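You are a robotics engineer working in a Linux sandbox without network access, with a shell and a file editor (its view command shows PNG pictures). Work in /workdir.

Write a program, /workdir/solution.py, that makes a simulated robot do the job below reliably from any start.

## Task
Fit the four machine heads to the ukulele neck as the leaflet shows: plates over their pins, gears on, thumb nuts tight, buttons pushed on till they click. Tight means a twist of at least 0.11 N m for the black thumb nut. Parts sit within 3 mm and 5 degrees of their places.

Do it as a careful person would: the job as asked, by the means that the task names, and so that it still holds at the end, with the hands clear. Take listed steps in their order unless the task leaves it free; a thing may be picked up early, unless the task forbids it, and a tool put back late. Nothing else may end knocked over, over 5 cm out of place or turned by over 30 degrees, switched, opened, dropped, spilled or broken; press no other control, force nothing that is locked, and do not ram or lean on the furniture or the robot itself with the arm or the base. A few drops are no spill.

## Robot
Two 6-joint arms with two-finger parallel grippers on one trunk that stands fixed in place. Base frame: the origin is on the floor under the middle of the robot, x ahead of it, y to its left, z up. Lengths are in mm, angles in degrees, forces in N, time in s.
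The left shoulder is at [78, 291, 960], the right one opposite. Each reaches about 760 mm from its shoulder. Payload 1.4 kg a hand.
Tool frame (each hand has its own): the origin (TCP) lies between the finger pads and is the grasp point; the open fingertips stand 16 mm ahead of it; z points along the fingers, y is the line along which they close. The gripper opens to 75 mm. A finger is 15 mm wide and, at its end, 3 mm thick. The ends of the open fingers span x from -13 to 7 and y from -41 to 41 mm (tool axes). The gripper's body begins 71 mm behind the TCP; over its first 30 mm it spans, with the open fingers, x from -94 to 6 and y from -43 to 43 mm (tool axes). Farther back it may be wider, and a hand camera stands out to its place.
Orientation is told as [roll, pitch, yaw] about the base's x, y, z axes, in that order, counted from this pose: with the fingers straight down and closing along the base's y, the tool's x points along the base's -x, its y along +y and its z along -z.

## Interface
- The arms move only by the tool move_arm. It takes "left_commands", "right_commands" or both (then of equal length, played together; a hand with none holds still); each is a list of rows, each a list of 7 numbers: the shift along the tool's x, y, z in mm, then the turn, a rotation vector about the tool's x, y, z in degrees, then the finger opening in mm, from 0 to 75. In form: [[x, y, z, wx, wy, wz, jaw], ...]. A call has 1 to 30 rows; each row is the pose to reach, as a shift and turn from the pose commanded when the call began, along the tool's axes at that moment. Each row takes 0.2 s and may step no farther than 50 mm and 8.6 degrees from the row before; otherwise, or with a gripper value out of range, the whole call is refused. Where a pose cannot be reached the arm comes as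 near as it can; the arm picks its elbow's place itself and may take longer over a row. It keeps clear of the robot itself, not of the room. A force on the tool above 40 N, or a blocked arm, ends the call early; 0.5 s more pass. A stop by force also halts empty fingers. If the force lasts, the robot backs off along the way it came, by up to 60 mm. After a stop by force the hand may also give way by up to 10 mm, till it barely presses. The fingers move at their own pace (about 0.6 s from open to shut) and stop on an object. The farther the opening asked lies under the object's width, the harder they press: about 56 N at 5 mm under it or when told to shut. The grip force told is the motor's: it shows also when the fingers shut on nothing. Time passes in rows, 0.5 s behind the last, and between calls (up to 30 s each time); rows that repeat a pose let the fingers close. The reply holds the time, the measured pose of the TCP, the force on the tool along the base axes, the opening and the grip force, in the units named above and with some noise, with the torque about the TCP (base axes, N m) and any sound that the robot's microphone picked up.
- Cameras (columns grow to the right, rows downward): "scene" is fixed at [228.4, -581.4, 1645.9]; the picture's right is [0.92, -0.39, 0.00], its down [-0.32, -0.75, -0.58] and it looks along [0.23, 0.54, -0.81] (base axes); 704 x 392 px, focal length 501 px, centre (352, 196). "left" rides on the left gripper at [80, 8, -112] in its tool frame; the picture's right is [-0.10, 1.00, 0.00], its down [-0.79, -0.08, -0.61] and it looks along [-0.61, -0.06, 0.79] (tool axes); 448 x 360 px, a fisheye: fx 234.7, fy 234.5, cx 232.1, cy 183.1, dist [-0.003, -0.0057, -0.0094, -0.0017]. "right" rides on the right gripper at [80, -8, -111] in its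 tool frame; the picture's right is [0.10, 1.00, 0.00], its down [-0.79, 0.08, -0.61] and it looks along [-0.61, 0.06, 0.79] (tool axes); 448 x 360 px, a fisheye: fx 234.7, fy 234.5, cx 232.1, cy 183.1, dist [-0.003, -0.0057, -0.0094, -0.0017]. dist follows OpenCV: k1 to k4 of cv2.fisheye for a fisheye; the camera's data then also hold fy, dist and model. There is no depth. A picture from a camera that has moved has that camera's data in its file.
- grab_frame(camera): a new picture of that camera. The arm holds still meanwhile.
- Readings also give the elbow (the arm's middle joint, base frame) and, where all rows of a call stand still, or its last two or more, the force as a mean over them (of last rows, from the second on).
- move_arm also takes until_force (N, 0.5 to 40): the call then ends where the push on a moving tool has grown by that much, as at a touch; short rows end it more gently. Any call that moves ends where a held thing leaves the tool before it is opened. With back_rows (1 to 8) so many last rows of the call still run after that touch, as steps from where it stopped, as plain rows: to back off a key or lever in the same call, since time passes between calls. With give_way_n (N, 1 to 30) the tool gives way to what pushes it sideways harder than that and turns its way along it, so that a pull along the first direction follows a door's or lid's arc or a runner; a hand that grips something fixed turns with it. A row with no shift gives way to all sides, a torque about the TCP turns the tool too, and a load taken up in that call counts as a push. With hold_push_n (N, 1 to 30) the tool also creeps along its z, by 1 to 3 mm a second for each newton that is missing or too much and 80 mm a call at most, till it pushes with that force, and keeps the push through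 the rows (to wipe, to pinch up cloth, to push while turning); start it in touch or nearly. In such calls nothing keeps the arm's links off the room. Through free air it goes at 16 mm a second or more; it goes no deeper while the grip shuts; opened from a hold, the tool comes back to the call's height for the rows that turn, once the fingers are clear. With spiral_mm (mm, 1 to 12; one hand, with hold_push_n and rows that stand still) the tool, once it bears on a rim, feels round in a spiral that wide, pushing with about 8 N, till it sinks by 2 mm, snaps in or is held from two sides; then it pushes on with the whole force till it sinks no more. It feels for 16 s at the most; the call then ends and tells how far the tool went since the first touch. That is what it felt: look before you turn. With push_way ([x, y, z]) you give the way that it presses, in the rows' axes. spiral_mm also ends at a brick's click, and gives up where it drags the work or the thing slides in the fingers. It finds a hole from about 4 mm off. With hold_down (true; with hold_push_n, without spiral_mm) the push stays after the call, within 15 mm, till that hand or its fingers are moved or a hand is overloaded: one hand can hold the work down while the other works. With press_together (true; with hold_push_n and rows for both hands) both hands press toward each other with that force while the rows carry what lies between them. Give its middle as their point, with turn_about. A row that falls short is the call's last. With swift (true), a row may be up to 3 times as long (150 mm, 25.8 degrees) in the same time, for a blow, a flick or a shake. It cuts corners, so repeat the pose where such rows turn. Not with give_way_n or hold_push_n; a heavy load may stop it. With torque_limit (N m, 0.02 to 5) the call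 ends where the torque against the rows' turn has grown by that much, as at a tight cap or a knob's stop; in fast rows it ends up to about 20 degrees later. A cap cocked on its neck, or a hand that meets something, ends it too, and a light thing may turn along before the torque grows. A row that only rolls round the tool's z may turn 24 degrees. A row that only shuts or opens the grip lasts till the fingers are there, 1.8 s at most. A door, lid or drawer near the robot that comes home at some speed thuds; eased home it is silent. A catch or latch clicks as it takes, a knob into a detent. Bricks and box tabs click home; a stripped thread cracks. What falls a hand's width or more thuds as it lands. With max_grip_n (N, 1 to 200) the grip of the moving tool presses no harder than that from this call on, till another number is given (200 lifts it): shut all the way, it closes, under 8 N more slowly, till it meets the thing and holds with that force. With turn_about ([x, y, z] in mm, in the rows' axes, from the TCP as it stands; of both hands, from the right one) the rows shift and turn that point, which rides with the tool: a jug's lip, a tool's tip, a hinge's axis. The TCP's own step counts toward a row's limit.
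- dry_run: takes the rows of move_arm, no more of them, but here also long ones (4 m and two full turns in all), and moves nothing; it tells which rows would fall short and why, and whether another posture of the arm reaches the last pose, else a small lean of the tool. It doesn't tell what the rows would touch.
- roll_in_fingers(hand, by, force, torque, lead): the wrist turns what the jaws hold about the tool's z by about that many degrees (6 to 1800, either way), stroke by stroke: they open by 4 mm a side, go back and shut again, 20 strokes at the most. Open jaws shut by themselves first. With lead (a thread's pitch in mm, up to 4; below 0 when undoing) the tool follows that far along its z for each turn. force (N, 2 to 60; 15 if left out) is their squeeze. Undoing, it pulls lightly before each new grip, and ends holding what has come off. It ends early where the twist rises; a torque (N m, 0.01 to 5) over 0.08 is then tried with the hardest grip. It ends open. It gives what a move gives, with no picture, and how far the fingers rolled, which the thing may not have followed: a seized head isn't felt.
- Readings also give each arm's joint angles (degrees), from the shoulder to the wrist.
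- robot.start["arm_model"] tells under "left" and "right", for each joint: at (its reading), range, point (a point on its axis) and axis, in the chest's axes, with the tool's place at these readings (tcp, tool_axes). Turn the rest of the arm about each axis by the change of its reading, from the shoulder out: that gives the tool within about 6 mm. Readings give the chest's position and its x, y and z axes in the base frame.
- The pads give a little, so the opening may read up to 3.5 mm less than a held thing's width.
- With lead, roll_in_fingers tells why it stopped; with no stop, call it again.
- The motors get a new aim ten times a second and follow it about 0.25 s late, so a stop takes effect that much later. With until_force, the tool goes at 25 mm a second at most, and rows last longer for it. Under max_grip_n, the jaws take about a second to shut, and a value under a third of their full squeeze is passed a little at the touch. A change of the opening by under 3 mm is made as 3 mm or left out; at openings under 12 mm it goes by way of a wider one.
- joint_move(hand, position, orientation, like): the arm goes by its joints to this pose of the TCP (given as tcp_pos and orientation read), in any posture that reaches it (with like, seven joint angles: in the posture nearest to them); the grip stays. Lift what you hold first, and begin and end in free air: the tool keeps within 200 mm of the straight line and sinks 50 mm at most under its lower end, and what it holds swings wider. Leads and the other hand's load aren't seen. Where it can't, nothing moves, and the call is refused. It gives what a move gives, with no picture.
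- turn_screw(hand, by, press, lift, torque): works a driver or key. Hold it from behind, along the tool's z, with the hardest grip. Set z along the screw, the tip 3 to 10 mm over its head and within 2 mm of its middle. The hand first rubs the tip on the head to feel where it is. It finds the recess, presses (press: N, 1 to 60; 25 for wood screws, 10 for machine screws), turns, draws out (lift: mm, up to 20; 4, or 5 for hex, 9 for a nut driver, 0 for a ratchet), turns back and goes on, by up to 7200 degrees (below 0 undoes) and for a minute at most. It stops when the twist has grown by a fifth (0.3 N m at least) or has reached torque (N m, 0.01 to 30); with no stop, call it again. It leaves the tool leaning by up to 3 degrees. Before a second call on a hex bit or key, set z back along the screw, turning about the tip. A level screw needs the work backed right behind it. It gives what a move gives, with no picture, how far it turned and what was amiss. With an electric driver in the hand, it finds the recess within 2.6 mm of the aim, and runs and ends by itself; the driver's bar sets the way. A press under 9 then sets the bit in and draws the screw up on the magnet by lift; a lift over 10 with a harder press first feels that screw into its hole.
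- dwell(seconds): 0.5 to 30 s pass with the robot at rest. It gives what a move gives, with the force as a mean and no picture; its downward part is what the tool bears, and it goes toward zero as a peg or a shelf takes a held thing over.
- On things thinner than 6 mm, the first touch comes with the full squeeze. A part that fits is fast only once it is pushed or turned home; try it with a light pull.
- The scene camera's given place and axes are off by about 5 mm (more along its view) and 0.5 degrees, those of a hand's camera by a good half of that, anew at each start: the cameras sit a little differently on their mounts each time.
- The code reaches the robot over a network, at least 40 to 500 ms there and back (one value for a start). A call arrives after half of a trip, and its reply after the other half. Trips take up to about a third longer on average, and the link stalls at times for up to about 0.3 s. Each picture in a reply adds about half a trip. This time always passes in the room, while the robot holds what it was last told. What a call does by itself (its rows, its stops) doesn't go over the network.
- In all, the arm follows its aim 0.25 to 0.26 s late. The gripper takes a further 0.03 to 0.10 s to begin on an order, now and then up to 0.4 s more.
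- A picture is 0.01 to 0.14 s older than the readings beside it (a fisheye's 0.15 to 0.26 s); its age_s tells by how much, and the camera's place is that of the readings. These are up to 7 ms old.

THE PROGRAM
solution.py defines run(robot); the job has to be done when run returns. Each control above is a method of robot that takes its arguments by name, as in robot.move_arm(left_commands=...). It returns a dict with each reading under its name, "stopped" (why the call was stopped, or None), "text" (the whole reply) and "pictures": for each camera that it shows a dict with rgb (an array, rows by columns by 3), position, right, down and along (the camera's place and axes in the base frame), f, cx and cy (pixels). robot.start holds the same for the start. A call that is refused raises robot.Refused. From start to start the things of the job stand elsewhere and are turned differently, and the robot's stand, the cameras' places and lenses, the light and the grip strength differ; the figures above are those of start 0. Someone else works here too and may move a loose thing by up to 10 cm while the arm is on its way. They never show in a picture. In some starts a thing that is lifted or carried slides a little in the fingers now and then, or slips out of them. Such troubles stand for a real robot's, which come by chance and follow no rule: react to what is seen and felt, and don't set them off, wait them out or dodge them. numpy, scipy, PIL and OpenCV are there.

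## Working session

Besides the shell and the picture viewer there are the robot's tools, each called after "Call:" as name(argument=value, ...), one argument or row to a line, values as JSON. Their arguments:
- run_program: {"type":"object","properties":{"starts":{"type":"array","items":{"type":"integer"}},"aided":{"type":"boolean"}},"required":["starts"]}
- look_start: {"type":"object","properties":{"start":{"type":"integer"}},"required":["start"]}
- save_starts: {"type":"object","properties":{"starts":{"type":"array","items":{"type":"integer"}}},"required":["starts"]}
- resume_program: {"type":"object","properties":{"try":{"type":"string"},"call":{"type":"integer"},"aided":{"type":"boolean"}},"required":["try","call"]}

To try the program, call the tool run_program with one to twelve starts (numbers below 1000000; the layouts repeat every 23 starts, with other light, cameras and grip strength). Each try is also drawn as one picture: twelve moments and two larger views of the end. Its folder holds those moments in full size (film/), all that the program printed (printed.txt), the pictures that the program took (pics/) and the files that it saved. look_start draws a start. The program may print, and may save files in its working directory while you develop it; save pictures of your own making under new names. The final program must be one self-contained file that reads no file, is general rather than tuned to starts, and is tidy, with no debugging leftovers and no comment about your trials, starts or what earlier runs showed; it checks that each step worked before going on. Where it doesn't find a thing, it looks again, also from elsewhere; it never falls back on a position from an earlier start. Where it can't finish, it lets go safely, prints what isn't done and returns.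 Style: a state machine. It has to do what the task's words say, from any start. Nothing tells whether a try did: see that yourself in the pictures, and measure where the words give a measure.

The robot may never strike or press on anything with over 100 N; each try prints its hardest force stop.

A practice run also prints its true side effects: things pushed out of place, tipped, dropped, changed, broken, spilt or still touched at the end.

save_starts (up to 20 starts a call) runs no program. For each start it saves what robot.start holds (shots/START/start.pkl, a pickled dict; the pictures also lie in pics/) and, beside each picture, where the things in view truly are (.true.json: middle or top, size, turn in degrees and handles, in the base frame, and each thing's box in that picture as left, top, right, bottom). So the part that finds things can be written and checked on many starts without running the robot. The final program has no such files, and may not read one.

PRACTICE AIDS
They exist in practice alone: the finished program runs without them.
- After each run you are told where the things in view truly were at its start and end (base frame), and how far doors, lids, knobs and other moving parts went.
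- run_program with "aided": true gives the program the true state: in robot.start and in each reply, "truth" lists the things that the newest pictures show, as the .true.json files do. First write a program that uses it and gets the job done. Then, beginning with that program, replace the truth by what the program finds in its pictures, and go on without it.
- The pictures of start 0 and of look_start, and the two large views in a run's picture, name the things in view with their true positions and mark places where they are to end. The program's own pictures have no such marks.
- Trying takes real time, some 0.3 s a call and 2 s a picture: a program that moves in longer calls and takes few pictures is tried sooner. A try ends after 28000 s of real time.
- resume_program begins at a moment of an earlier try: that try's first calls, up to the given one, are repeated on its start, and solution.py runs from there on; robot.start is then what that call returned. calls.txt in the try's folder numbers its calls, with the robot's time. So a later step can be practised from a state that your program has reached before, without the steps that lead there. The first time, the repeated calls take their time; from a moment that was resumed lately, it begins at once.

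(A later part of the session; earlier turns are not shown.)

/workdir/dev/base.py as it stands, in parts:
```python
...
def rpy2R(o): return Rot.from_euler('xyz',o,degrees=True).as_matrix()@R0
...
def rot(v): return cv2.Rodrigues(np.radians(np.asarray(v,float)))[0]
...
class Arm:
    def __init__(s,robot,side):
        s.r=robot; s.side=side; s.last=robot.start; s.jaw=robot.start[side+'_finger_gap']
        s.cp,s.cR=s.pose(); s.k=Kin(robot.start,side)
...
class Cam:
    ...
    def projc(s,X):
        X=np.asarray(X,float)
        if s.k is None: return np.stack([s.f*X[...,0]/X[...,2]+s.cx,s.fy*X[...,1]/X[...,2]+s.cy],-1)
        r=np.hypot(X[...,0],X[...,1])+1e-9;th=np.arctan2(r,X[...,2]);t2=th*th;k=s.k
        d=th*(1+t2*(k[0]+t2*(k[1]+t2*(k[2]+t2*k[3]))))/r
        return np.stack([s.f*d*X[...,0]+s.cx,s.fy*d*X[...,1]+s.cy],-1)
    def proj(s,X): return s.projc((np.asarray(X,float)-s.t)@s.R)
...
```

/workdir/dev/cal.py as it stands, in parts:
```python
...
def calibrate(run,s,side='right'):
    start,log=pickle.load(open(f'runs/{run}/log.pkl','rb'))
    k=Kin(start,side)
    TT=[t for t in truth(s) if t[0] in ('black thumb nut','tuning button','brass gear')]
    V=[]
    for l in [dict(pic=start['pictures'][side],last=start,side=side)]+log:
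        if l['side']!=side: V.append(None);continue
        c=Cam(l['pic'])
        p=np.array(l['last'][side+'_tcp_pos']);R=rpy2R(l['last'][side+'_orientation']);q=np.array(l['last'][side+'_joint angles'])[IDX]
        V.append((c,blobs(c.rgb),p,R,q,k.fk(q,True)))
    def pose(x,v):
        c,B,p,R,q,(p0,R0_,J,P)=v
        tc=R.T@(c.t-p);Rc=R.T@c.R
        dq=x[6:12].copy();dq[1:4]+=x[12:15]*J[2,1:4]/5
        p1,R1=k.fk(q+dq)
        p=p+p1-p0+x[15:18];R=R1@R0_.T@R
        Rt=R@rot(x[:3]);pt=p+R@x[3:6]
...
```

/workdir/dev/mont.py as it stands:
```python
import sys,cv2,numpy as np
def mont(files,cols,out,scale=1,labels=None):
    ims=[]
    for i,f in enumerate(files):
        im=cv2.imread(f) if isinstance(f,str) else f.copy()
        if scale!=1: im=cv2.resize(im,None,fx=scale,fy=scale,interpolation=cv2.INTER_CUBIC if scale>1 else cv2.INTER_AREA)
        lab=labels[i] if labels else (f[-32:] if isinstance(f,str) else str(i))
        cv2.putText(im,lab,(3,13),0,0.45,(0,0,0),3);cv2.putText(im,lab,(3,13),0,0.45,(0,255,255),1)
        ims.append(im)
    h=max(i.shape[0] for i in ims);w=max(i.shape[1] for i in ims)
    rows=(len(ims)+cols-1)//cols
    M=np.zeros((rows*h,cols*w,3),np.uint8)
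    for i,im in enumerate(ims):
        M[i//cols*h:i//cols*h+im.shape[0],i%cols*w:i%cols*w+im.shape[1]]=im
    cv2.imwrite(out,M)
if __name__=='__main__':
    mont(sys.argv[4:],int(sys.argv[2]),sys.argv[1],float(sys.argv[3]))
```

View /workdir/out/m.png

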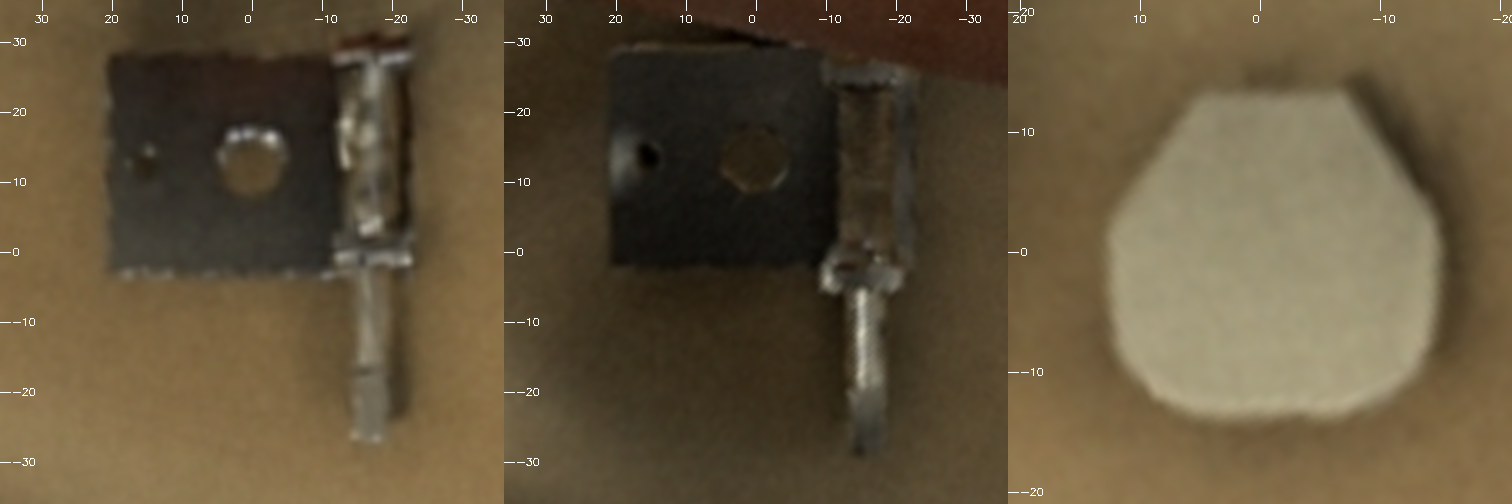

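```bash
cd /workdir; cat > dev/geo.py <<'E'
from cal import *
from scipy.spatial import ConvexHull
def prism(xy,z0,z1):
    xy=np.array(xy,float);return np.vstack([np.c_[xy,np.full(len(xy),z)] for z in (z0,z1)])
def box(x0,x1,y0,y1,z0,z1): return prism([(x0,y0),(x1,y0),(x1,y1),(x0,y1)],z0,z1)
def lathe(prof,c=(0,0),n=24):
    a=np.arange(n)*2*np.pi/n
    return np.vstack([np.c_[c[0]+r*np.cos(a),c[1]+r*np.sin(a),np.full(n,z)] for r,z in prof])
def rod(r,x0,x1,y,z): return lathe([(r,x0),(r,x1)],(y,z),16)[:,[2,0,1]]
def sym(h): return h+[(x,-y) for x,y in h[::-1] if y!=0]
def hits(eq,eye,P):
    d=(P-eye)@eq[:,:3].T;o=eq[:,:3]@eye+eq[:,3]
    with np.errstate(divide='ignore',invalid='ignore'): t=-o/d
    tin=np.where(d<0,t,-9).max(1);tout=np.where(d>0,t,9).min(1)
    return np.where(tin<tout,tin,np.inf)
def outline(solids,eye,step):
    "solids: list of (verts, material, is_hole)"
    out=[]
    eqs=[ConvexHull(v).equations for v,m,h in solids]
    for k,(V,m,hole) in enumerate(solids):
        a=V.mean(0)-eye;a/=np.linalg.norm(a);b=np.cross(a,[.3,.5,.8]);b/=np.linalg.norm(b);B=np.c_[b,np.cross(a,b)]
        g=((V-eye)@B)/((V-eye)@a)[:,None]
        if hole:
            n=len(V)//2;I=np.r_[np.arange(n,2*n)];J=np.roll(I,-1)
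        else:
            I=cv2.convexHull(g.astype(np.float32),returnPoints=False)[:,0];J=np.roll(I,-1)
        L=np.linalg.norm(V[J]-V[I],axis=1);cum=np.r_[0,np.cumsum(L)]
        s=np.arange(step/2,cum[-1],step if cum[-1]>60 else step/1.5);e=np.searchsorted(cum,s)-1;f=(s-cum[e])/L[e]
        i,j=I[e],J[e];P=V[i]+(V[j]-V[i])*f[:,None]
        N=np.cross(V[j]-V[i],P-eye);N/=np.linalg.norm(N,axis=1)[:,None];N*=np.sign(((P-V.mean(0))*N).sum(1))[:,None]
        if hole:N=-N
        ok=np.ones(len(P),bool)
        if hole: ok&=((eye-P)[:,:2]*N[:,:2]).sum(1)<0.25*(eye[2]-P[:,2])
        for k2,(V2,m2,h2) in enumerate(solids):
            if k2==k or h2 or (hole and k2==0):continue
            for off in (0.05,1.2):
                t=hits(eqs[k2],eye,P+N*off);ok&=~((t<1)|((t<np.inf)&(m2==m)))
        out+=[(k,a_,b_,f_,*n_) for a_,b_,f_,n_ in zip(i[ok],j[ok],f[ok],N[ok])]
    return np.array(out)
def points(solids,S):
    off=np.r_[0,np.cumsum([len(s[0]) for s in solids])];V=np.vstack([s[0] for s in solids]);k=S[:,0].astype(int)
    a=V[off[k]+S[:,1].astype(int)];b=V[off[k]+S[:,2].astype(int)];return a+(b-a)*S[:,3:4]
def chroma(c):
    l=np.log(c+4);return l[...,0]-l[...,1],l[...,1]-l[...,2],l[...,1]
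def search(img,uv,n,reach,mats):
    s=np.arange(-reach-3,reach+3.01,.5);t=n[:,::-1]*[1,-1]
    pr=0
    for k in (-1,0,1):
        g=(uv[:,None]+n[:,None]*s[None,:,None]+k*t[:,None]).astype(np.float32)
        pr=pr+cv2.remap(img,g[...,0],g[...,1],cv2.INTER_LINEAR)/3
    mag=np.linalg.norm(pr[:,7:-3]-pr[:,3:-7],axis=2);ci=pr[:,:-10];co=pr[:,10:];s=s[5:-5]
    ai,bi,li=chroma(ci);ao,bo,lo=chroma(co)
    ok=np.ones_like(mag)
    for m in set(mats):
        r=mats==m
        w={'wood':np.clip((ai-ao-.08)/.15,0,1)*(ai>.38),'post':np.clip((ao-ai-.05)/.15,0,1),'steel':np.clip((bo-bi+abs(li-lo)*.3)/.15,0,1),'ivory':np.clip((bo-bi)/.12,0,1),'brass':np.clip((bi-bo)/.2,0,1),'black':np.clip((lo-li)/.4,0,1)}[m]
        ok[r]=w[r]
    pk=(mag[:,1:-1]>=mag[:,:-2])&(mag[:,1:-1]>mag[:,2:])
    sc=np.sqrt(mag[:,1:-1])*ok[:,1:-1]*pk*np.exp(-.5*(s[1:-1]/reach)**2)
    i=sc.argmax(1)+1;r=np.arange(len(i));a,b,c=mag[r,i-1],mag[r,i],mag[r,i+1]
    d=s[i]+.25*(a-c)/np.minimum(a-2*b+c,-1e-6)
    return d,(sc.max(1)>0)*ok[r,i]*np.clip(b/25,0,1)
def finger_mask(uv):
    u,v=uv.T
    return (u<4)|(u>444)|(v<4)|(v>235)|(np.hypot(u-232,v-183)>222)|((v>146)&(u<181)&(u>160-(v-150)*.9))|((v>154)&(u>274)&(u<296+(v-158)*.9))
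def bundle(build,par,groups,free,show=None,sig=(.5,1.5),zfix=None,reaches=(9,6,4,3,2,2),step=2.5):
    "groups: list of (cams, pos, yaw)"
    names=[k for k in par if k in free];x=np.array([par[k] for k in names],float);x0=x.copy()
    G=np.array([[*g[1],g[2]] for g in groups],float);views=[(gi,c) for gi,g in enumerate(groups) for c in g[0]]
    Y=np.zeros((len(views),6));imgs=[c.rgb.astype(np.float32) for _,c in views];bias=0
    def tocam(P,g,y,c): return ((P@rot(y[:3]).T+y[3:])@rot([0,0,g[3]]).T+g[:3]-c.t)@c.R
    for reach in reaches:
        sol=build({**par,**dict(zip(names,x))});D=[]
        for (gi,c),y,img in zip(views,Y,imgs):
            eye=(rot([0,0,G[gi,3]]).T@(c.t-G[gi,:3])-y[3:])@rot(y[:3])
            S=outline(sol,eye,step);P=points(sol,S);uv=c.projc(tocam(P,G[gi],y,c))
            n=c.projc(tocam(P+S[:,4:7]*.1,G[gi],y,c))-uv;n/=np.linalg.norm(n,axis=1)[:,None]
            k=~finger_mask(uv);S,uv,n=S[k],uv[k],n[k]
            if not len(S): D.append((S,uv,n,np.zeros(0)));continue
            d,w=search(img,uv,n,reach,np.array([sol[int(i)][1] for i in S[:,0]]));k=w>.2
            D.append((S[k],(uv+n*d[:,None])[k],n[k],w[k]))
        for it in range(3):
            nx,ng=len(x),G.size;N=nx+ng+Y.size+1;H=np.zeros((N,N));g=np.zeros(N);allr=[]
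            sol=build({**par,**dict(zip(names,x))});sols=[build({**par,**dict(zip(names,x+np.eye(nx)[i]*.01))}) for i in range(nx)]
            for vi,((gi,c),(S,U,n,w)) in enumerate(zip(views,D)):
                if not len(S):continue
                f=lambda P,gg,y:((c.projc(tocam(P,gg,y,c))-U)*n).sum(1)+bias
                P=points(sol,S);r=f(P,G[gi],Y[vi])
                J=np.array([f(points(s,S),G[gi],Y[vi])-r for s in sols]+[f(P,G[gi]+e*.01,Y[vi])-r for e in np.eye(4)]+[f(P,G[gi],Y[vi]+e*.01)-r for e in np.eye(6)]+[r*0+.01]).T/.01
                W=w/(1+(r/(.2*reach))**2)/.5**2;idx=np.r_[:nx,nx+gi*4:nx+gi*4+4,nx+ng+vi*6:nx+ng+vi*6+6,N-1]
                H[np.ix_(idx,idx)]+=J.T@(J*W[:,None]);g[idx]+=J.T@(W*r);allr.append(r)
            pr=np.r_[np.full(nx,1/2.**2 if reach<7 else 100),np.full(ng,1e-4),np.tile([1/sig[0]**2]*3+[1/sig[1]**2]*3,len(Y)),1/.02**2]
            g+=pr*np.r_[x-x0,np.zeros(ng),Y.ravel(),bias];H+=np.diag(pr)
            d=-np.linalg.solve(H,g);x=x+d[:nx];G+=d[nx:nx+ng].reshape(G.shape);Y+=d[nx+ng:-1].reshape(Y.shape);bias+=d[-1]
        allr=np.concatenate(allr)
    sd=np.sqrt(np.diag(np.linalg.inv(H)))
    print(len(allr),'res',np.median(abs(allr)).round(3),'G',G,'Ystd',Y.std(0))
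    print(' '.join(f'{k}={v:.2f}({s:.2f})' for k,v,s in zip(names,x,sd)))
    if show:
        ims=[]
        for vi in show:
            gi,c=views[vi];y=Y[vi];eye=(rot([0,0,G[gi,3]]).T@(c.t-G[gi,:3])-y[3:])@rot(y[:3])
            uv=c.projc(tocam(points(sol,outline(sol,eye,step)),G[gi],y,c));m=np.median(uv,0);h=np.clip(np.ptp(uv,axis=0).max()/2+6,20,90);z=190/h
            M=np.array([[-z,0,190+z*m[0]],[0,-z,190+z*m[1]]]);im=cv2.warpAffine(c.rgb[...,::-1],M,(380,380),flags=cv2.INTER_CUBIC)
            for p in uv@M[:,:2].T+M[:,2]: cv2.circle(im,tuple((p*16).astype(int)),16,(0,255,0),-1,cv2.LINE_AA,4)
            ims.append(im)
        mont(ims,4,'out/m.png')
    return dict(zip(names,x)),G,Y
def cams(run,nm):
    return [l['cam'] for l in pickle.load(open(f'out/{run}.pkl','rb'))[1] if l['tag'][0]==nm and 'cam' in l]
E
cat > dev/t1.py <<'E'
from geo import *
par=dict(tip=86,cy0=78,cx0=40,cy1=71,cx1=44,sy=-60,sx=43,ty=-88,tx=22,ey=-105,ex=21,th=14,px=22.5,py=34,r0=3.8,h0=10,r1=3,h1=17,r2=2,h2=20)
def build(p):
    h=[(p['tip'],0),(p['cy0'],p['cx0']),(p['cy1'],p['cx1']),(p['sy'],p['sx']),(p['ty'],p['tx'])]
    s=[(prism([(b,a) for a,b in sym(h)],-p['th'],0),'wood',0),(prism([(b,a) for a,b in sym([(p['ty']+5,p['tx']),(p['ey'],p['ex'])])],-p['th'],0),'wood',0),(box(-19,19,-135,-100,-20,2),'wood',1)][:2]
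    for a in (-1,1):
        for b in (-1,1):
            c=(a*p['px'],b*p['py'])
            s+=[(lathe([(p['r0'],p['h0']-1),(p['r0'],p['h0'])],c),'post',0),(lathe([(p['r1'],p['h0']),(p['r1'],p['h1']),(p['r2'],p['h2'])],c),'post',0)]
    return s
bundle(build,par,[(cams('009_start16','neck'),(445,-41.5,790),0)],par,show=[2,4,8,13])
E
python3 dev/t1.py
```

```text
3093 res 0.164 G [[445.36 -40.33 789.68  -0.01]] Ystd [0.18 0.17 0.2  0.61 0.83 0.55]
tip=89.00(0.41) cy0=80.04(0.37) cx0=42.44(0.26) cy1=75.08(0.36) cx1=46.19(0.21) sy=-60.67(0.31) sx=43.19(0.20) ty=-92.39(0.63) tx=22.47(0.31) ey=-108.09(0.52) ex=21.08(0.19) th=14.29(0.23) px=22.75(0.10) py=33.58(0.15) r0=3.89(0.03) h0=11.33(0.09) r1=2.98(0.03) h1=17.35(0.16) r2=2.26(0.10) h2=18.92(0.16)
```

View /workdir/out/m.png

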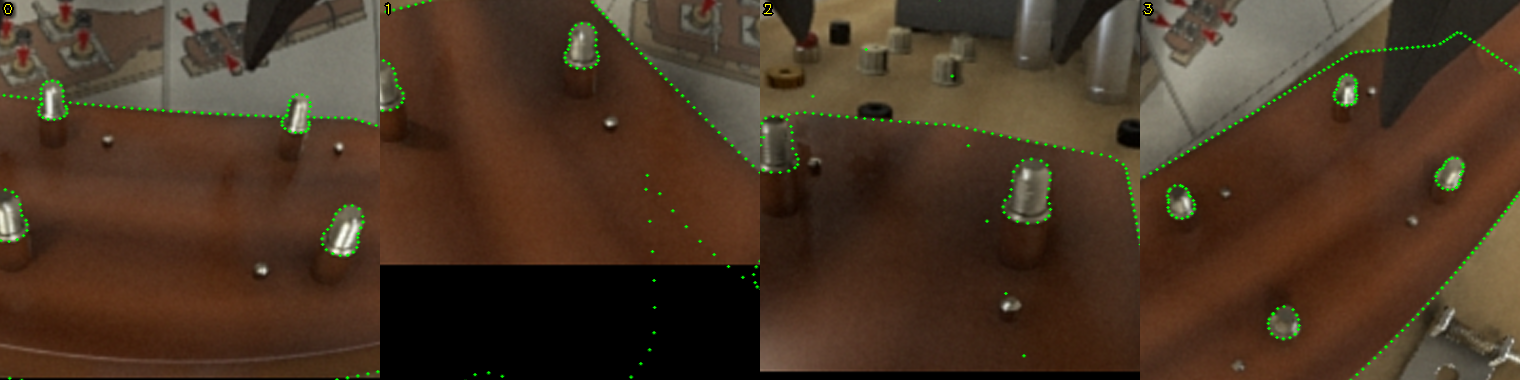

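```bash
cd /workdir; python3 - <<'E'
s=open('dev/geo.py').read()
old=s[s.index("        a=V.mean(0)-eye"):s.index("        L=np.linalg.norm(V[J]")]
new='''        if hole:
            n=len(V)//2;I=np.r_[np.arange(n,2*n)];J=np.roll(I,-1)
        else:
            h=ConvexHull(V);fr=h.equations@np.r_[eye,1]>0
            a,b=np.nonzero(fr[:,None]&~fr[h.neighbors]);I=h.simplices[a,(b+1)%3];J=h.simplices[a,(b+2)%3]
'''
open('dev/geo.py','w').write(s.replace(old,new))
E
cat > dev/t1.py <<'E'
from geo import *
import shutil
par=dict(tip=89,cy0=80,cx0=42.4,cy1=75,cx1=46,sy=-60.6,sx=43,ty=-92,tx=22.4,ey=-108,ex=21,th=14,px=22.75,py=33.6,r0=3.9,h0=11.3,r1=3,h1=17.3,r2=2.2,h2=19)
def build(p):
    h=[(p['tip'],0),(p['cy0'],p['cx0']),(p['cy1'],p['cx1']),(p['sy'],p['sx']),(p['ty'],p['tx'])]
    s=[(prism([(b,a) for a,b in sym(h)],-p['th'],0),'wood',0),(prism([(b,a) for a,b in sym([(p['ty']+5,p['tx']),(p['ey'],p['ex'])])],-p['th'],0),'wood',0)]
    for a in (-1,1):
        for b in (-1,1):
            c=(a*p['px'],b*p['py'])
            s+=[(lathe([(p['r0'],p['h0']-1),(p['r0'],p['h0'])],c),'post',0),(lathe([(p['r1'],p['h0']),(p['r1'],p['h1']),(p['r2'],p['h2'])],c),'post',0)]
    return s
bundle(build,par,[(cams('009_start16','neck'),(445,-40.5,790),0)],par)
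bundle(build,par,[(cams('008_start19','neck'),(446,-90,790),0)],par,reaches=(14,14,9,9,6,4,3,2,2))
par=dict(hx=16,y0=-23,y1=21,t=2,R=4.7,r=2,py=15,wy=-16.5,wz=7.5,bw=5.5,bt=3,bh=13,wr=4,sr=2.5,s1=-30,s2=-40,sq=2.2)
def build(p):
    y,z=p['wy'],p['wz']
    return [(box(-p['hx'],p['hx'],p['y0'],p['y1'],0,p['t']),'steel',0),(lathe([(p['R'],0),(p['R'],p['t'])]),'steel',1),(lathe([(p['r'],0),(p['r'],p['t'])],(0,p['py'])),'steel',1),
      (box(-p['hx'],-p['hx']+p['bt'],y-p['bw'],y+p['bw'],0.1,p['bh']),'steel',0),(box(p['hx']-p['bt'],p['hx'],y-p['bw'],y+p['bw'],0.1,p['bh']),'steel',0),
      (rod(p['wr'],-13,13,y,z),'steel',0),(rod(p['sr'],p['s1'],-15,y,z),'steel',0),(box(p['s2'],p['s1']+.1,y-p['sq'],y+p['sq'],z-p['sq'],z+p['sq']),'steel',0)]
c16=cams('009_start16','plate');c19=cams('008_start19','plate')
bundle(build,par,[(c16[:-1],(363+12*.97,-50+12*.24,740),14),(c19[:-1],(323+12,-253-1.7,740),-8)],par,show=[1,3,6,7],step=1.5,reaches=(7,7,5,4,3,2,2))
a=cv2.imread('out/m.png')
par=dict(x0=13.5,w0=6,x1=2.5,w1=13.5,x2=-6,w2=13,x3=-11,w3=10,x4=-13.5,w4=4,h=9)
def build(p): return [(prism(sym([(p[f'x{i}'],p[f'w{i}']) for i in range(5)]),0,p['h']),'ivory',0)]
bundle(build,par,[(cams('009_start16','button'),(299,-20,740),-2)],[k for k in par if k!='x0'],show=[1,3,5,9],step=1.5,reaches=(7,7,5,4,3,2,2))
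cv2.imwrite('out/m.png',cv2.resize(np.vstack([a,cv2.imread('out/m.png')]),None,fx=.75,fy=.75,interpolation=cv2.INTER_AREA))
cs=cams('009_start16','plate')+cams('009_start16','button')+cams('009_start16','neck')
def near(P): return [c for c in cs if np.linalg.norm(c.t-P)<210 and not finger_mask(c.proj([P]))[0] and c.proj(P)[1]>20]
def build(p): return [(lathe([(p['R'],0),(p['R'],p['h'])]),mat,0),(lathe([(p['r'],0),(p['r'],p['h'])]),mat,1)][:1]
mat='brass';print(len(near((362,30,740))));bundle(build,dict(R=11.5,h=8,r=4),[(near((362,30,740)),(362,30,740),0)],['R','h'],step=1.5)
mat='black';bundle(build,dict(R=9,h=10,r=3),[(near((320,100,740)),(320,100,740),0)],['R','h'],step=1.5)
E
python3 dev/t1.py
```

```text
3161 res 0.169 G [[445.64 -40.32 788.79  -0.01]] Ystd [0.15 0.18 0.2  0.42 0.72 0.38]
tip=89.68(0.41) cy0=80.67(0.37) cx0=42.58(0.28) cy1=76.00(0.36) cx1=46.54(0.21) sy=-61.21(0.31) sx=43.53(0.20) ty=-93.73(0.66) tx=22.30(0.34) ey=-108.97(0.52) ex=21.33(0.19) th=14.56(0.23) px=22.95(0.10) py=33.86(0.15) r0=3.90(0.03) h0=11.32(0.09) r1=3.00(0.03) h1=17.58(0.15) r2=2.22(0.10) h2=19.08(0.17)
3088 res 0.257 G [[446.52 -89.47 786.66  -0.04]] Ystd [0.26 0.43 0.19 0.73 0.85 0.85]
tip=90.43(0.44) cy0=82.13(0.41) cx0=40.06(0.46) cy1=78.41(0.48) cx1=46.69(0.21) sy=-62.33(0.30) sx=43.63(0.20) ty=-93.37(0.50) tx=22.91(0.21) ey=-110.14(0.50) ex=20.78(0.16) th=14.45(0.29) px=23.17(0.10) py=34.25(0.15) r0=3.88(0.03) h0=11.12(0.12) r1=2.96(0.03) h1=16.61(0.26) r2=2.39(0.07) h2=18.92(0.16)
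5110 res 0.371 G [[ 376.06  -47.42  740.71   14.08]
 [ 336.8  -254.76  739.     -7.79]] Ystd [0.47 0.39 0.55 0.88 1.52 1.39]
hx=15.34(0.06) y0=-21.78(0.10) y1=20.56(0.09) t=1.38(0.08) R=4.83(0.03) r=2.01(0.05) py=15.66(0.09) wy=-16.74(0.07) wz=6.69(0.09) bw=4.80(0.04) bt=3.08(0.11) bh=10.35(0.10) wr=1.99(0.08) sr=1.73(0.02) s1=-30.03(0.17) s2=-39.16(0.16) sq=1.68(0.02)
1034 res 0.112 G [[299.41 -19.3  746.45  -1.93]] Ystd [0.16 0.12 0.09 0.6  0.72 0.48]
w0=6.11(0.07) x1=2.45(0.12) w1=14.01(0.09) x2=-7.68(0.19) w2=13.24(0.09) x3=-11.69(0.18) w3=10.38(0.16) x4=-13.35(0.15) w4=6.33(0.22) h=0.05(0.13)
27
1455 res 0.251 G [[362.63  29.63 738.96  -0.69]] Ystd [0.12 0.08 0.02 1.12 1.31 0.64]
R=12.46(0.05) h=7.57(0.09)
196 res 0.119 G [[320.31 100.8  739.69  -3.92]] Ystd [0.13 0.05 0.01 0.28 0.61 0.43]
R=8.76(0.19) h=8.81(0.23)
```

View /workdir/out/m.png

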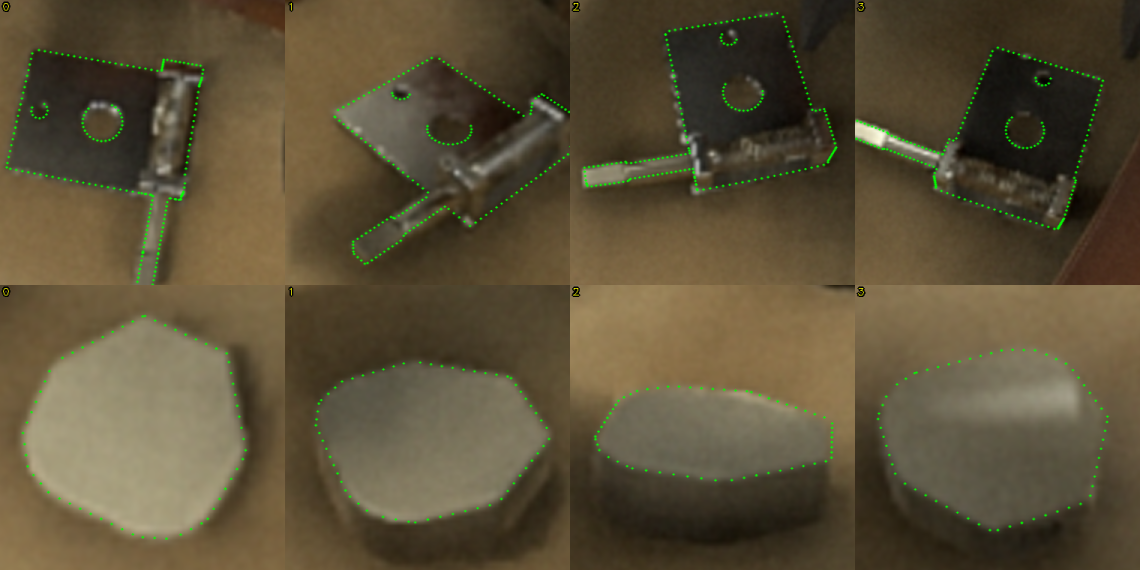

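```bash
cd /workdir; sed -i 's/imgs=\[c.rgb.astype(np.float32) for _,c in views\]/imgs=[255*(c.rgb.astype(np.float32)\/255)**GAM[0] for _,c in views]/; s/^def prism/GAM=[1]\ndef prism/' dev/geo.py
python3 - <<'E'
s=open('/workdir/dev/geo.py').read()
s=s.replace("ci=pr[:,:-10];co=pr[:,10:];s=s[5:-5]","lin=mag;pr=255*(pr/255)**(1/GAM[0]);ci=pr[:,:-10];co=pr[:,10:];s=s[5:-5];cont=np.linalg.norm(pr[:,7:-3]-pr[:,3:-7],axis=2)")
s=s.replace("sc=np.sqrt(mag[:,1:-1])","sc=np.sqrt(cont[:,1:-1])").replace("np.clip(b/25,0,1)","np.clip(cont[r,i]/25,0,1)")
open('/workdir/dev/geo.py','w').write(s)
E
cat > dev/t1.py <<'E'
from geo import *
for GAM[0] in (1,2.2):
    par=dict(hx=16,y0=-23,y1=21,t=2,R=4.7,r=2,py=15,wy=-16.5,wz=7.5,bw=5.5,bt=3,bh=13,wr=4,sr=2.5,s1=-30,s2=-40,sq=2.2)
    def build(p):
        y,z=p['wy'],p['wz']
        return [(box(-p['hx'],p['hx'],p['y0'],p['y1'],0,p['t']),'steel',0),(lathe([(p['R'],0),(p['R'],p['t'])]),'steel',1),(lathe([(p['r'],0),(p['r'],p['t'])],(0,p['py'])),'steel',1),
          (box(-p['hx'],-p['hx']+p['bt'],y-p['bw'],y+p['bw'],0.1,p['bh']),'steel',0),(box(p['hx']-p['bt'],p['hx'],y-p['bw'],y+p['bw'],0.1,p['bh']),'steel',0),
          (rod(p['wr'],-13,13,y,z),'steel',0),(rod(p['sr'],p['s1'],-15,y,z),'steel',0),(box(p['s2'],p['s1']+.1,y-p['sq'],y+p['sq'],z-p['sq'],z+p['sq']),'steel',0)]
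    c16=cams('009_start16','plate');c19=cams('008_start19','plate')
    for g in [(c16[:-1],(363+12*.97,-50+12*.24,740),14),(c19[:-1],(323+12,-253-1.7,740),-8)]:
        bundle(build,par,[g],[k for k in par if k not in('wr','bt')],step=1.5,reaches=(7,7,5,4,3,2,2))
    par=dict(x0=13.5,w0=6,x1=2.5,w1=13.5,x2=-7,w2=13,x3=-11,w3=10,x4=-13.5,w4=6,h=9)
    def build(p): return [(prism(sym([(p[f'x{i}'],p[f'w{i}']) for i in range(5)]),8.9,9),'ivory',0)]
    bundle(build,par,[(cams('009_start16','button'),(299,-20,740),-2)],[k for k in par if k not in ('x0','h')],step=1.5,reaches=(7,7,5,4,3,2,2))
    cs=cams('009_start16','plate')+cams('009_start16','button')+cams('009_start16','neck')
    def near(P): return [c for c in cs if np.linalg.norm(c.t-P)<260 and not finger_mask(c.proj([P]))[0] and c.proj(P)[1]>20]
    def build(p): return [(lathe([(p['R'],0),(p['R'],p['h'])]),mat,0),(lathe([(p['r'],p['h']-.1),(p['r'],p['h'])]),mat,1)][:1+(mat=='brass')]
    mat='brass';bundle(build,dict(R=11.5,h=8,r=4),[(near((362,30,740)),(362,30,740),0)],['R','h','r'],step=1.5)
    mat='black';bundle(build,dict(R=9,h=10,r=3),[(near((320,100,740)),(320,100,740),0),(near((387,144,740)),(387,144,740),0)],['R','h'],step=1.5)
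E
python3 dev/t1.py | cut -c1-260
```

```text
2739 res 0.389 G [[375.86 -47.63 741.5   14.06]] Ystd [0.4  0.34 0.69 0.76 1.55 1.32]
hx=15.21(0.08) y0=-21.69(0.13) y1=20.35(0.12) t=1.58(0.13) R=4.86(0.04) r=1.83(0.07) py=15.55(0.13) wy=-16.63(0.10) wz=5.97(0.13) bw=4.85(0.05) bh=9.96(0.15) sr=1.89(0.03) s1=-30.15(0.25) s2=-39.06(0.20) sq=1.74(0.03)
2361 res 0.366 G [[ 337.38 -254.65  737.44   -7.83]] Ystd [0.49 0.35 0.28 0.78 0.93 1.67]
hx=15.62(0.09) y0=-22.35(0.14) y1=20.81(0.13) t=1.36(0.11) R=4.86(0.05) r=2.19(0.07) py=15.80(0.13) wy=-16.80(0.11) wz=6.06(0.13) bw=4.93(0.05) bh=10.77(0.14) sr=1.54(0.03) s1=-30.15(0.26) s2=-39.53(0.22) sq=1.71(0.03)
1034 res 0.11 G [[299.41 -19.26 737.5   -1.85]] Ystd [0.16 0.11 0.09 0.6  0.69 0.48]
w0=6.10(0.07) x1=2.46(0.12) w1=13.98(0.09) x2=-7.65(0.21) w2=13.24(0.09) x3=-11.29(0.19) w3=10.77(0.17) x4=-13.33(0.15) w4=6.87(0.19)
1889 res 0.261 G [[362.46  29.91 738.93  -1.  ]] Ystd [0.12 0.06 0.03 1.12 1.28 0.71]
R=12.41(0.05) h=7.64(0.08) r=-4.04(0.07)
943 res 0.106 G [[320.8  100.39 739.75  -4.22]
 [387.83 143.33 741.09   2.55]] Ystd [0.08 0.04 0.01 0.96 0.78 0.82]
R=8.66(0.05) h=8.78(0.09)
2686 res 0.393 G [[375.72 -47.58 741.82  14.04]] Ystd [0.33 0.34 0.59 0.84 1.47 1.14]
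hx=15.35(0.08) y0=-22.21(0.13) y1=20.57(0.12) t=1.06(0.13) R=4.82(0.04) r=1.97(0.07) py=15.63(0.14) wy=-16.58(0.10) wz=5.55(0.12) bw=4.67(0.05) bh=9.23(0.15) sr=1.75(0.03) s1=-29.66(0.23) s2=-39.06(0.20) sq=1.69(0.03)
2326 res 0.361 G [[ 337.43 -254.44  737.9    -7.76]] Ystd [0.39 0.27 0.3  0.51 0.99 1.16]
hx=15.87(0.09) y0=-23.31(0.14) y1=21.04(0.13) t=0.66(0.11) R=4.81(0.05) r=2.18(0.06) py=15.82(0.13) wy=-16.98(0.11) wz=5.82(0.13) bw=4.66(0.06) bh=10.18(0.15) sr=1.44(0.03) s1=-30.08(0.26) s2=-39.60(0.23) sq=1.55(0.03)
1015 res 0.1 G [[299.31 -19.25 737.47  -1.95]] Ystd [0.13 0.09 0.08 0.58 0.71 0.46]
w0=6.02(0.07) x1=2.52(0.12) w1=13.88(0.09) x2=-7.37(0.21) w2=13.15(0.09) x3=-11.11(0.19) w3=10.76(0.17) x4=-13.12(0.15) w4=6.77(0.19)
1886 res 0.262 G [[362.35  29.96 738.57  11.02]] Ystd [0.11 0.07 0.02 1.03 1.47 0.92]
R=12.52(0.05) h=7.79(0.09) r=4.18(0.07)
990 res 0.128 G [[320.77 100.5  739.38  -2.17]
 [387.77 144.44 740.29   5.7 ]] Ystd [0.1  0.04 0.01 0.92 0.79 0.76]
R=8.98(0.05) h=9.16(0.09)
```

```bash
cd /workdir
cat > dev/t1.py <<'E'
from geo import *
ims=[]
for side in ('left','right'):
  for s in (15,21):
    d=pickle.load(open(f'shots/{s}/start.pkl','rb'));c=Cam(d['pictures'][side]);p=np.array(d[side+'_tcp_pos']);R=rpy2R(d[side+'_orientation'])
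    if s==15:print((R.T@(c.t-p)),R.T@c.R,d[side+'_finger_gap'])
    Y,Z=np.meshgrid(np.arange(-80,80,.25),np.arange(-60,25,.25))
    uv=c.proj(np.stack([Y*0+6,Y,Z],-1)@R.T+p).astype(np.float32);im=cv2.remap(c.rgb,uv[...,0],uv[...,1],cv2.INTER_CUBIC)[...,::-1]
    im=(255*(im/255.)**.6).astype(np.uint8)
    for v in range(-70,80,10): k=(v+80)*4;cv2.line(im,(k,330),(k,340),(255,0,0));cv2.putText(im,str(v),(k-10,328),0,.35,(255,0,0))
    for v in range(-50,25,10): k=(v+60)*4;cv2.line(im,(315,k),(325,k),(255,0,0));cv2.putText(im,str(v),(328,k+3),0,.35,(255,0,0))
    ims.append(im)
mont(ims,2,'out/m.png')
E
python3 dev/t1.py
```

```text
[  80.42    8.95 -110.79] [[-0.1  -0.79 -0.61]
 [ 1.   -0.08 -0.06]
 [ 0.   -0.61  0.79]] 75.0
[  80.1    -7.97 -111.45] [[ 0.1  -0.79 -0.61]
 [ 1.    0.08  0.06]
 [ 0.   -0.61  0.79]] 75.0
```

View /workdir/out/m.png

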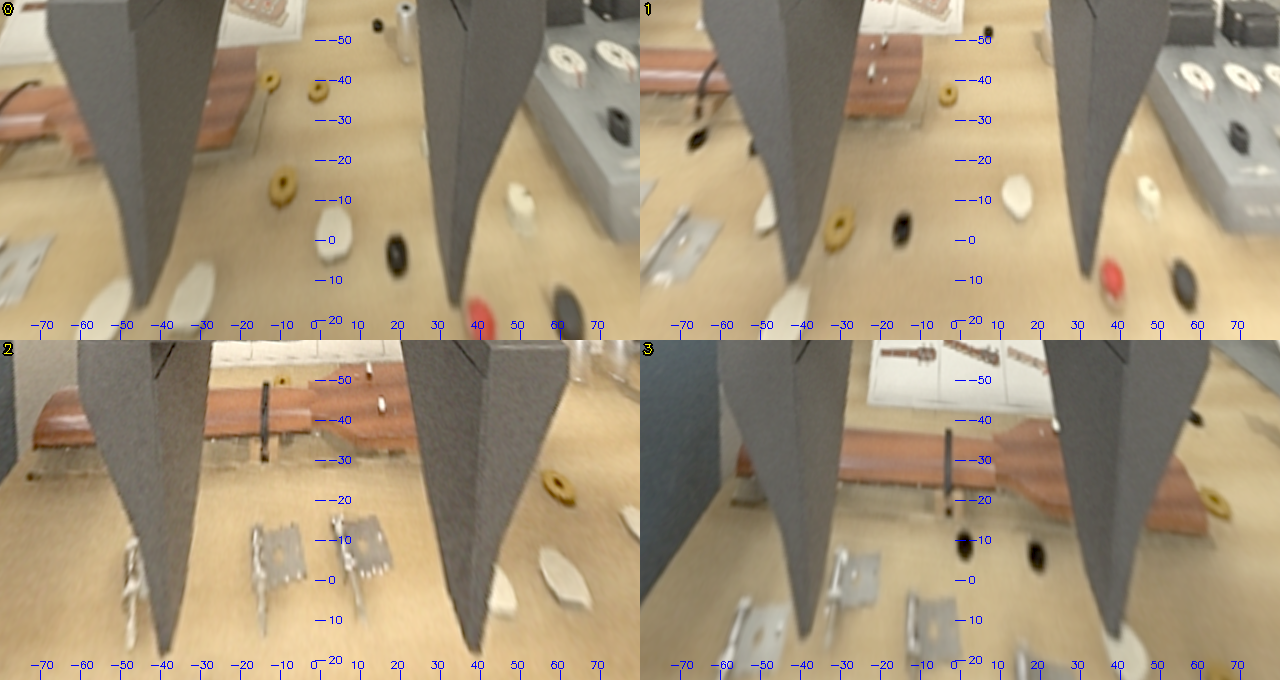

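```bash
cd /workdir && ls -R dev out | head -60 && wc -l dev/*.py solution.py && ls runs
```

```text
dev:
base.py
cal.py
geo.py
mont.py
t1.py
t2.py
t3.py

out:
008_start19.pkl
009_start16.pkl
m.png
m1.png
m2.png
  105 dev/base.py
   74 dev/cal.py
  110 dev/geo.py
   17 dev/mont.py
   13 dev/t1.py
   63 dev/t2.py
   37 dev/t3.py
  143 solution.py
  562 total
002_start1
003_start0
005_start0
006_start10
006_start3
007_start3
008_start19
009_start16
```

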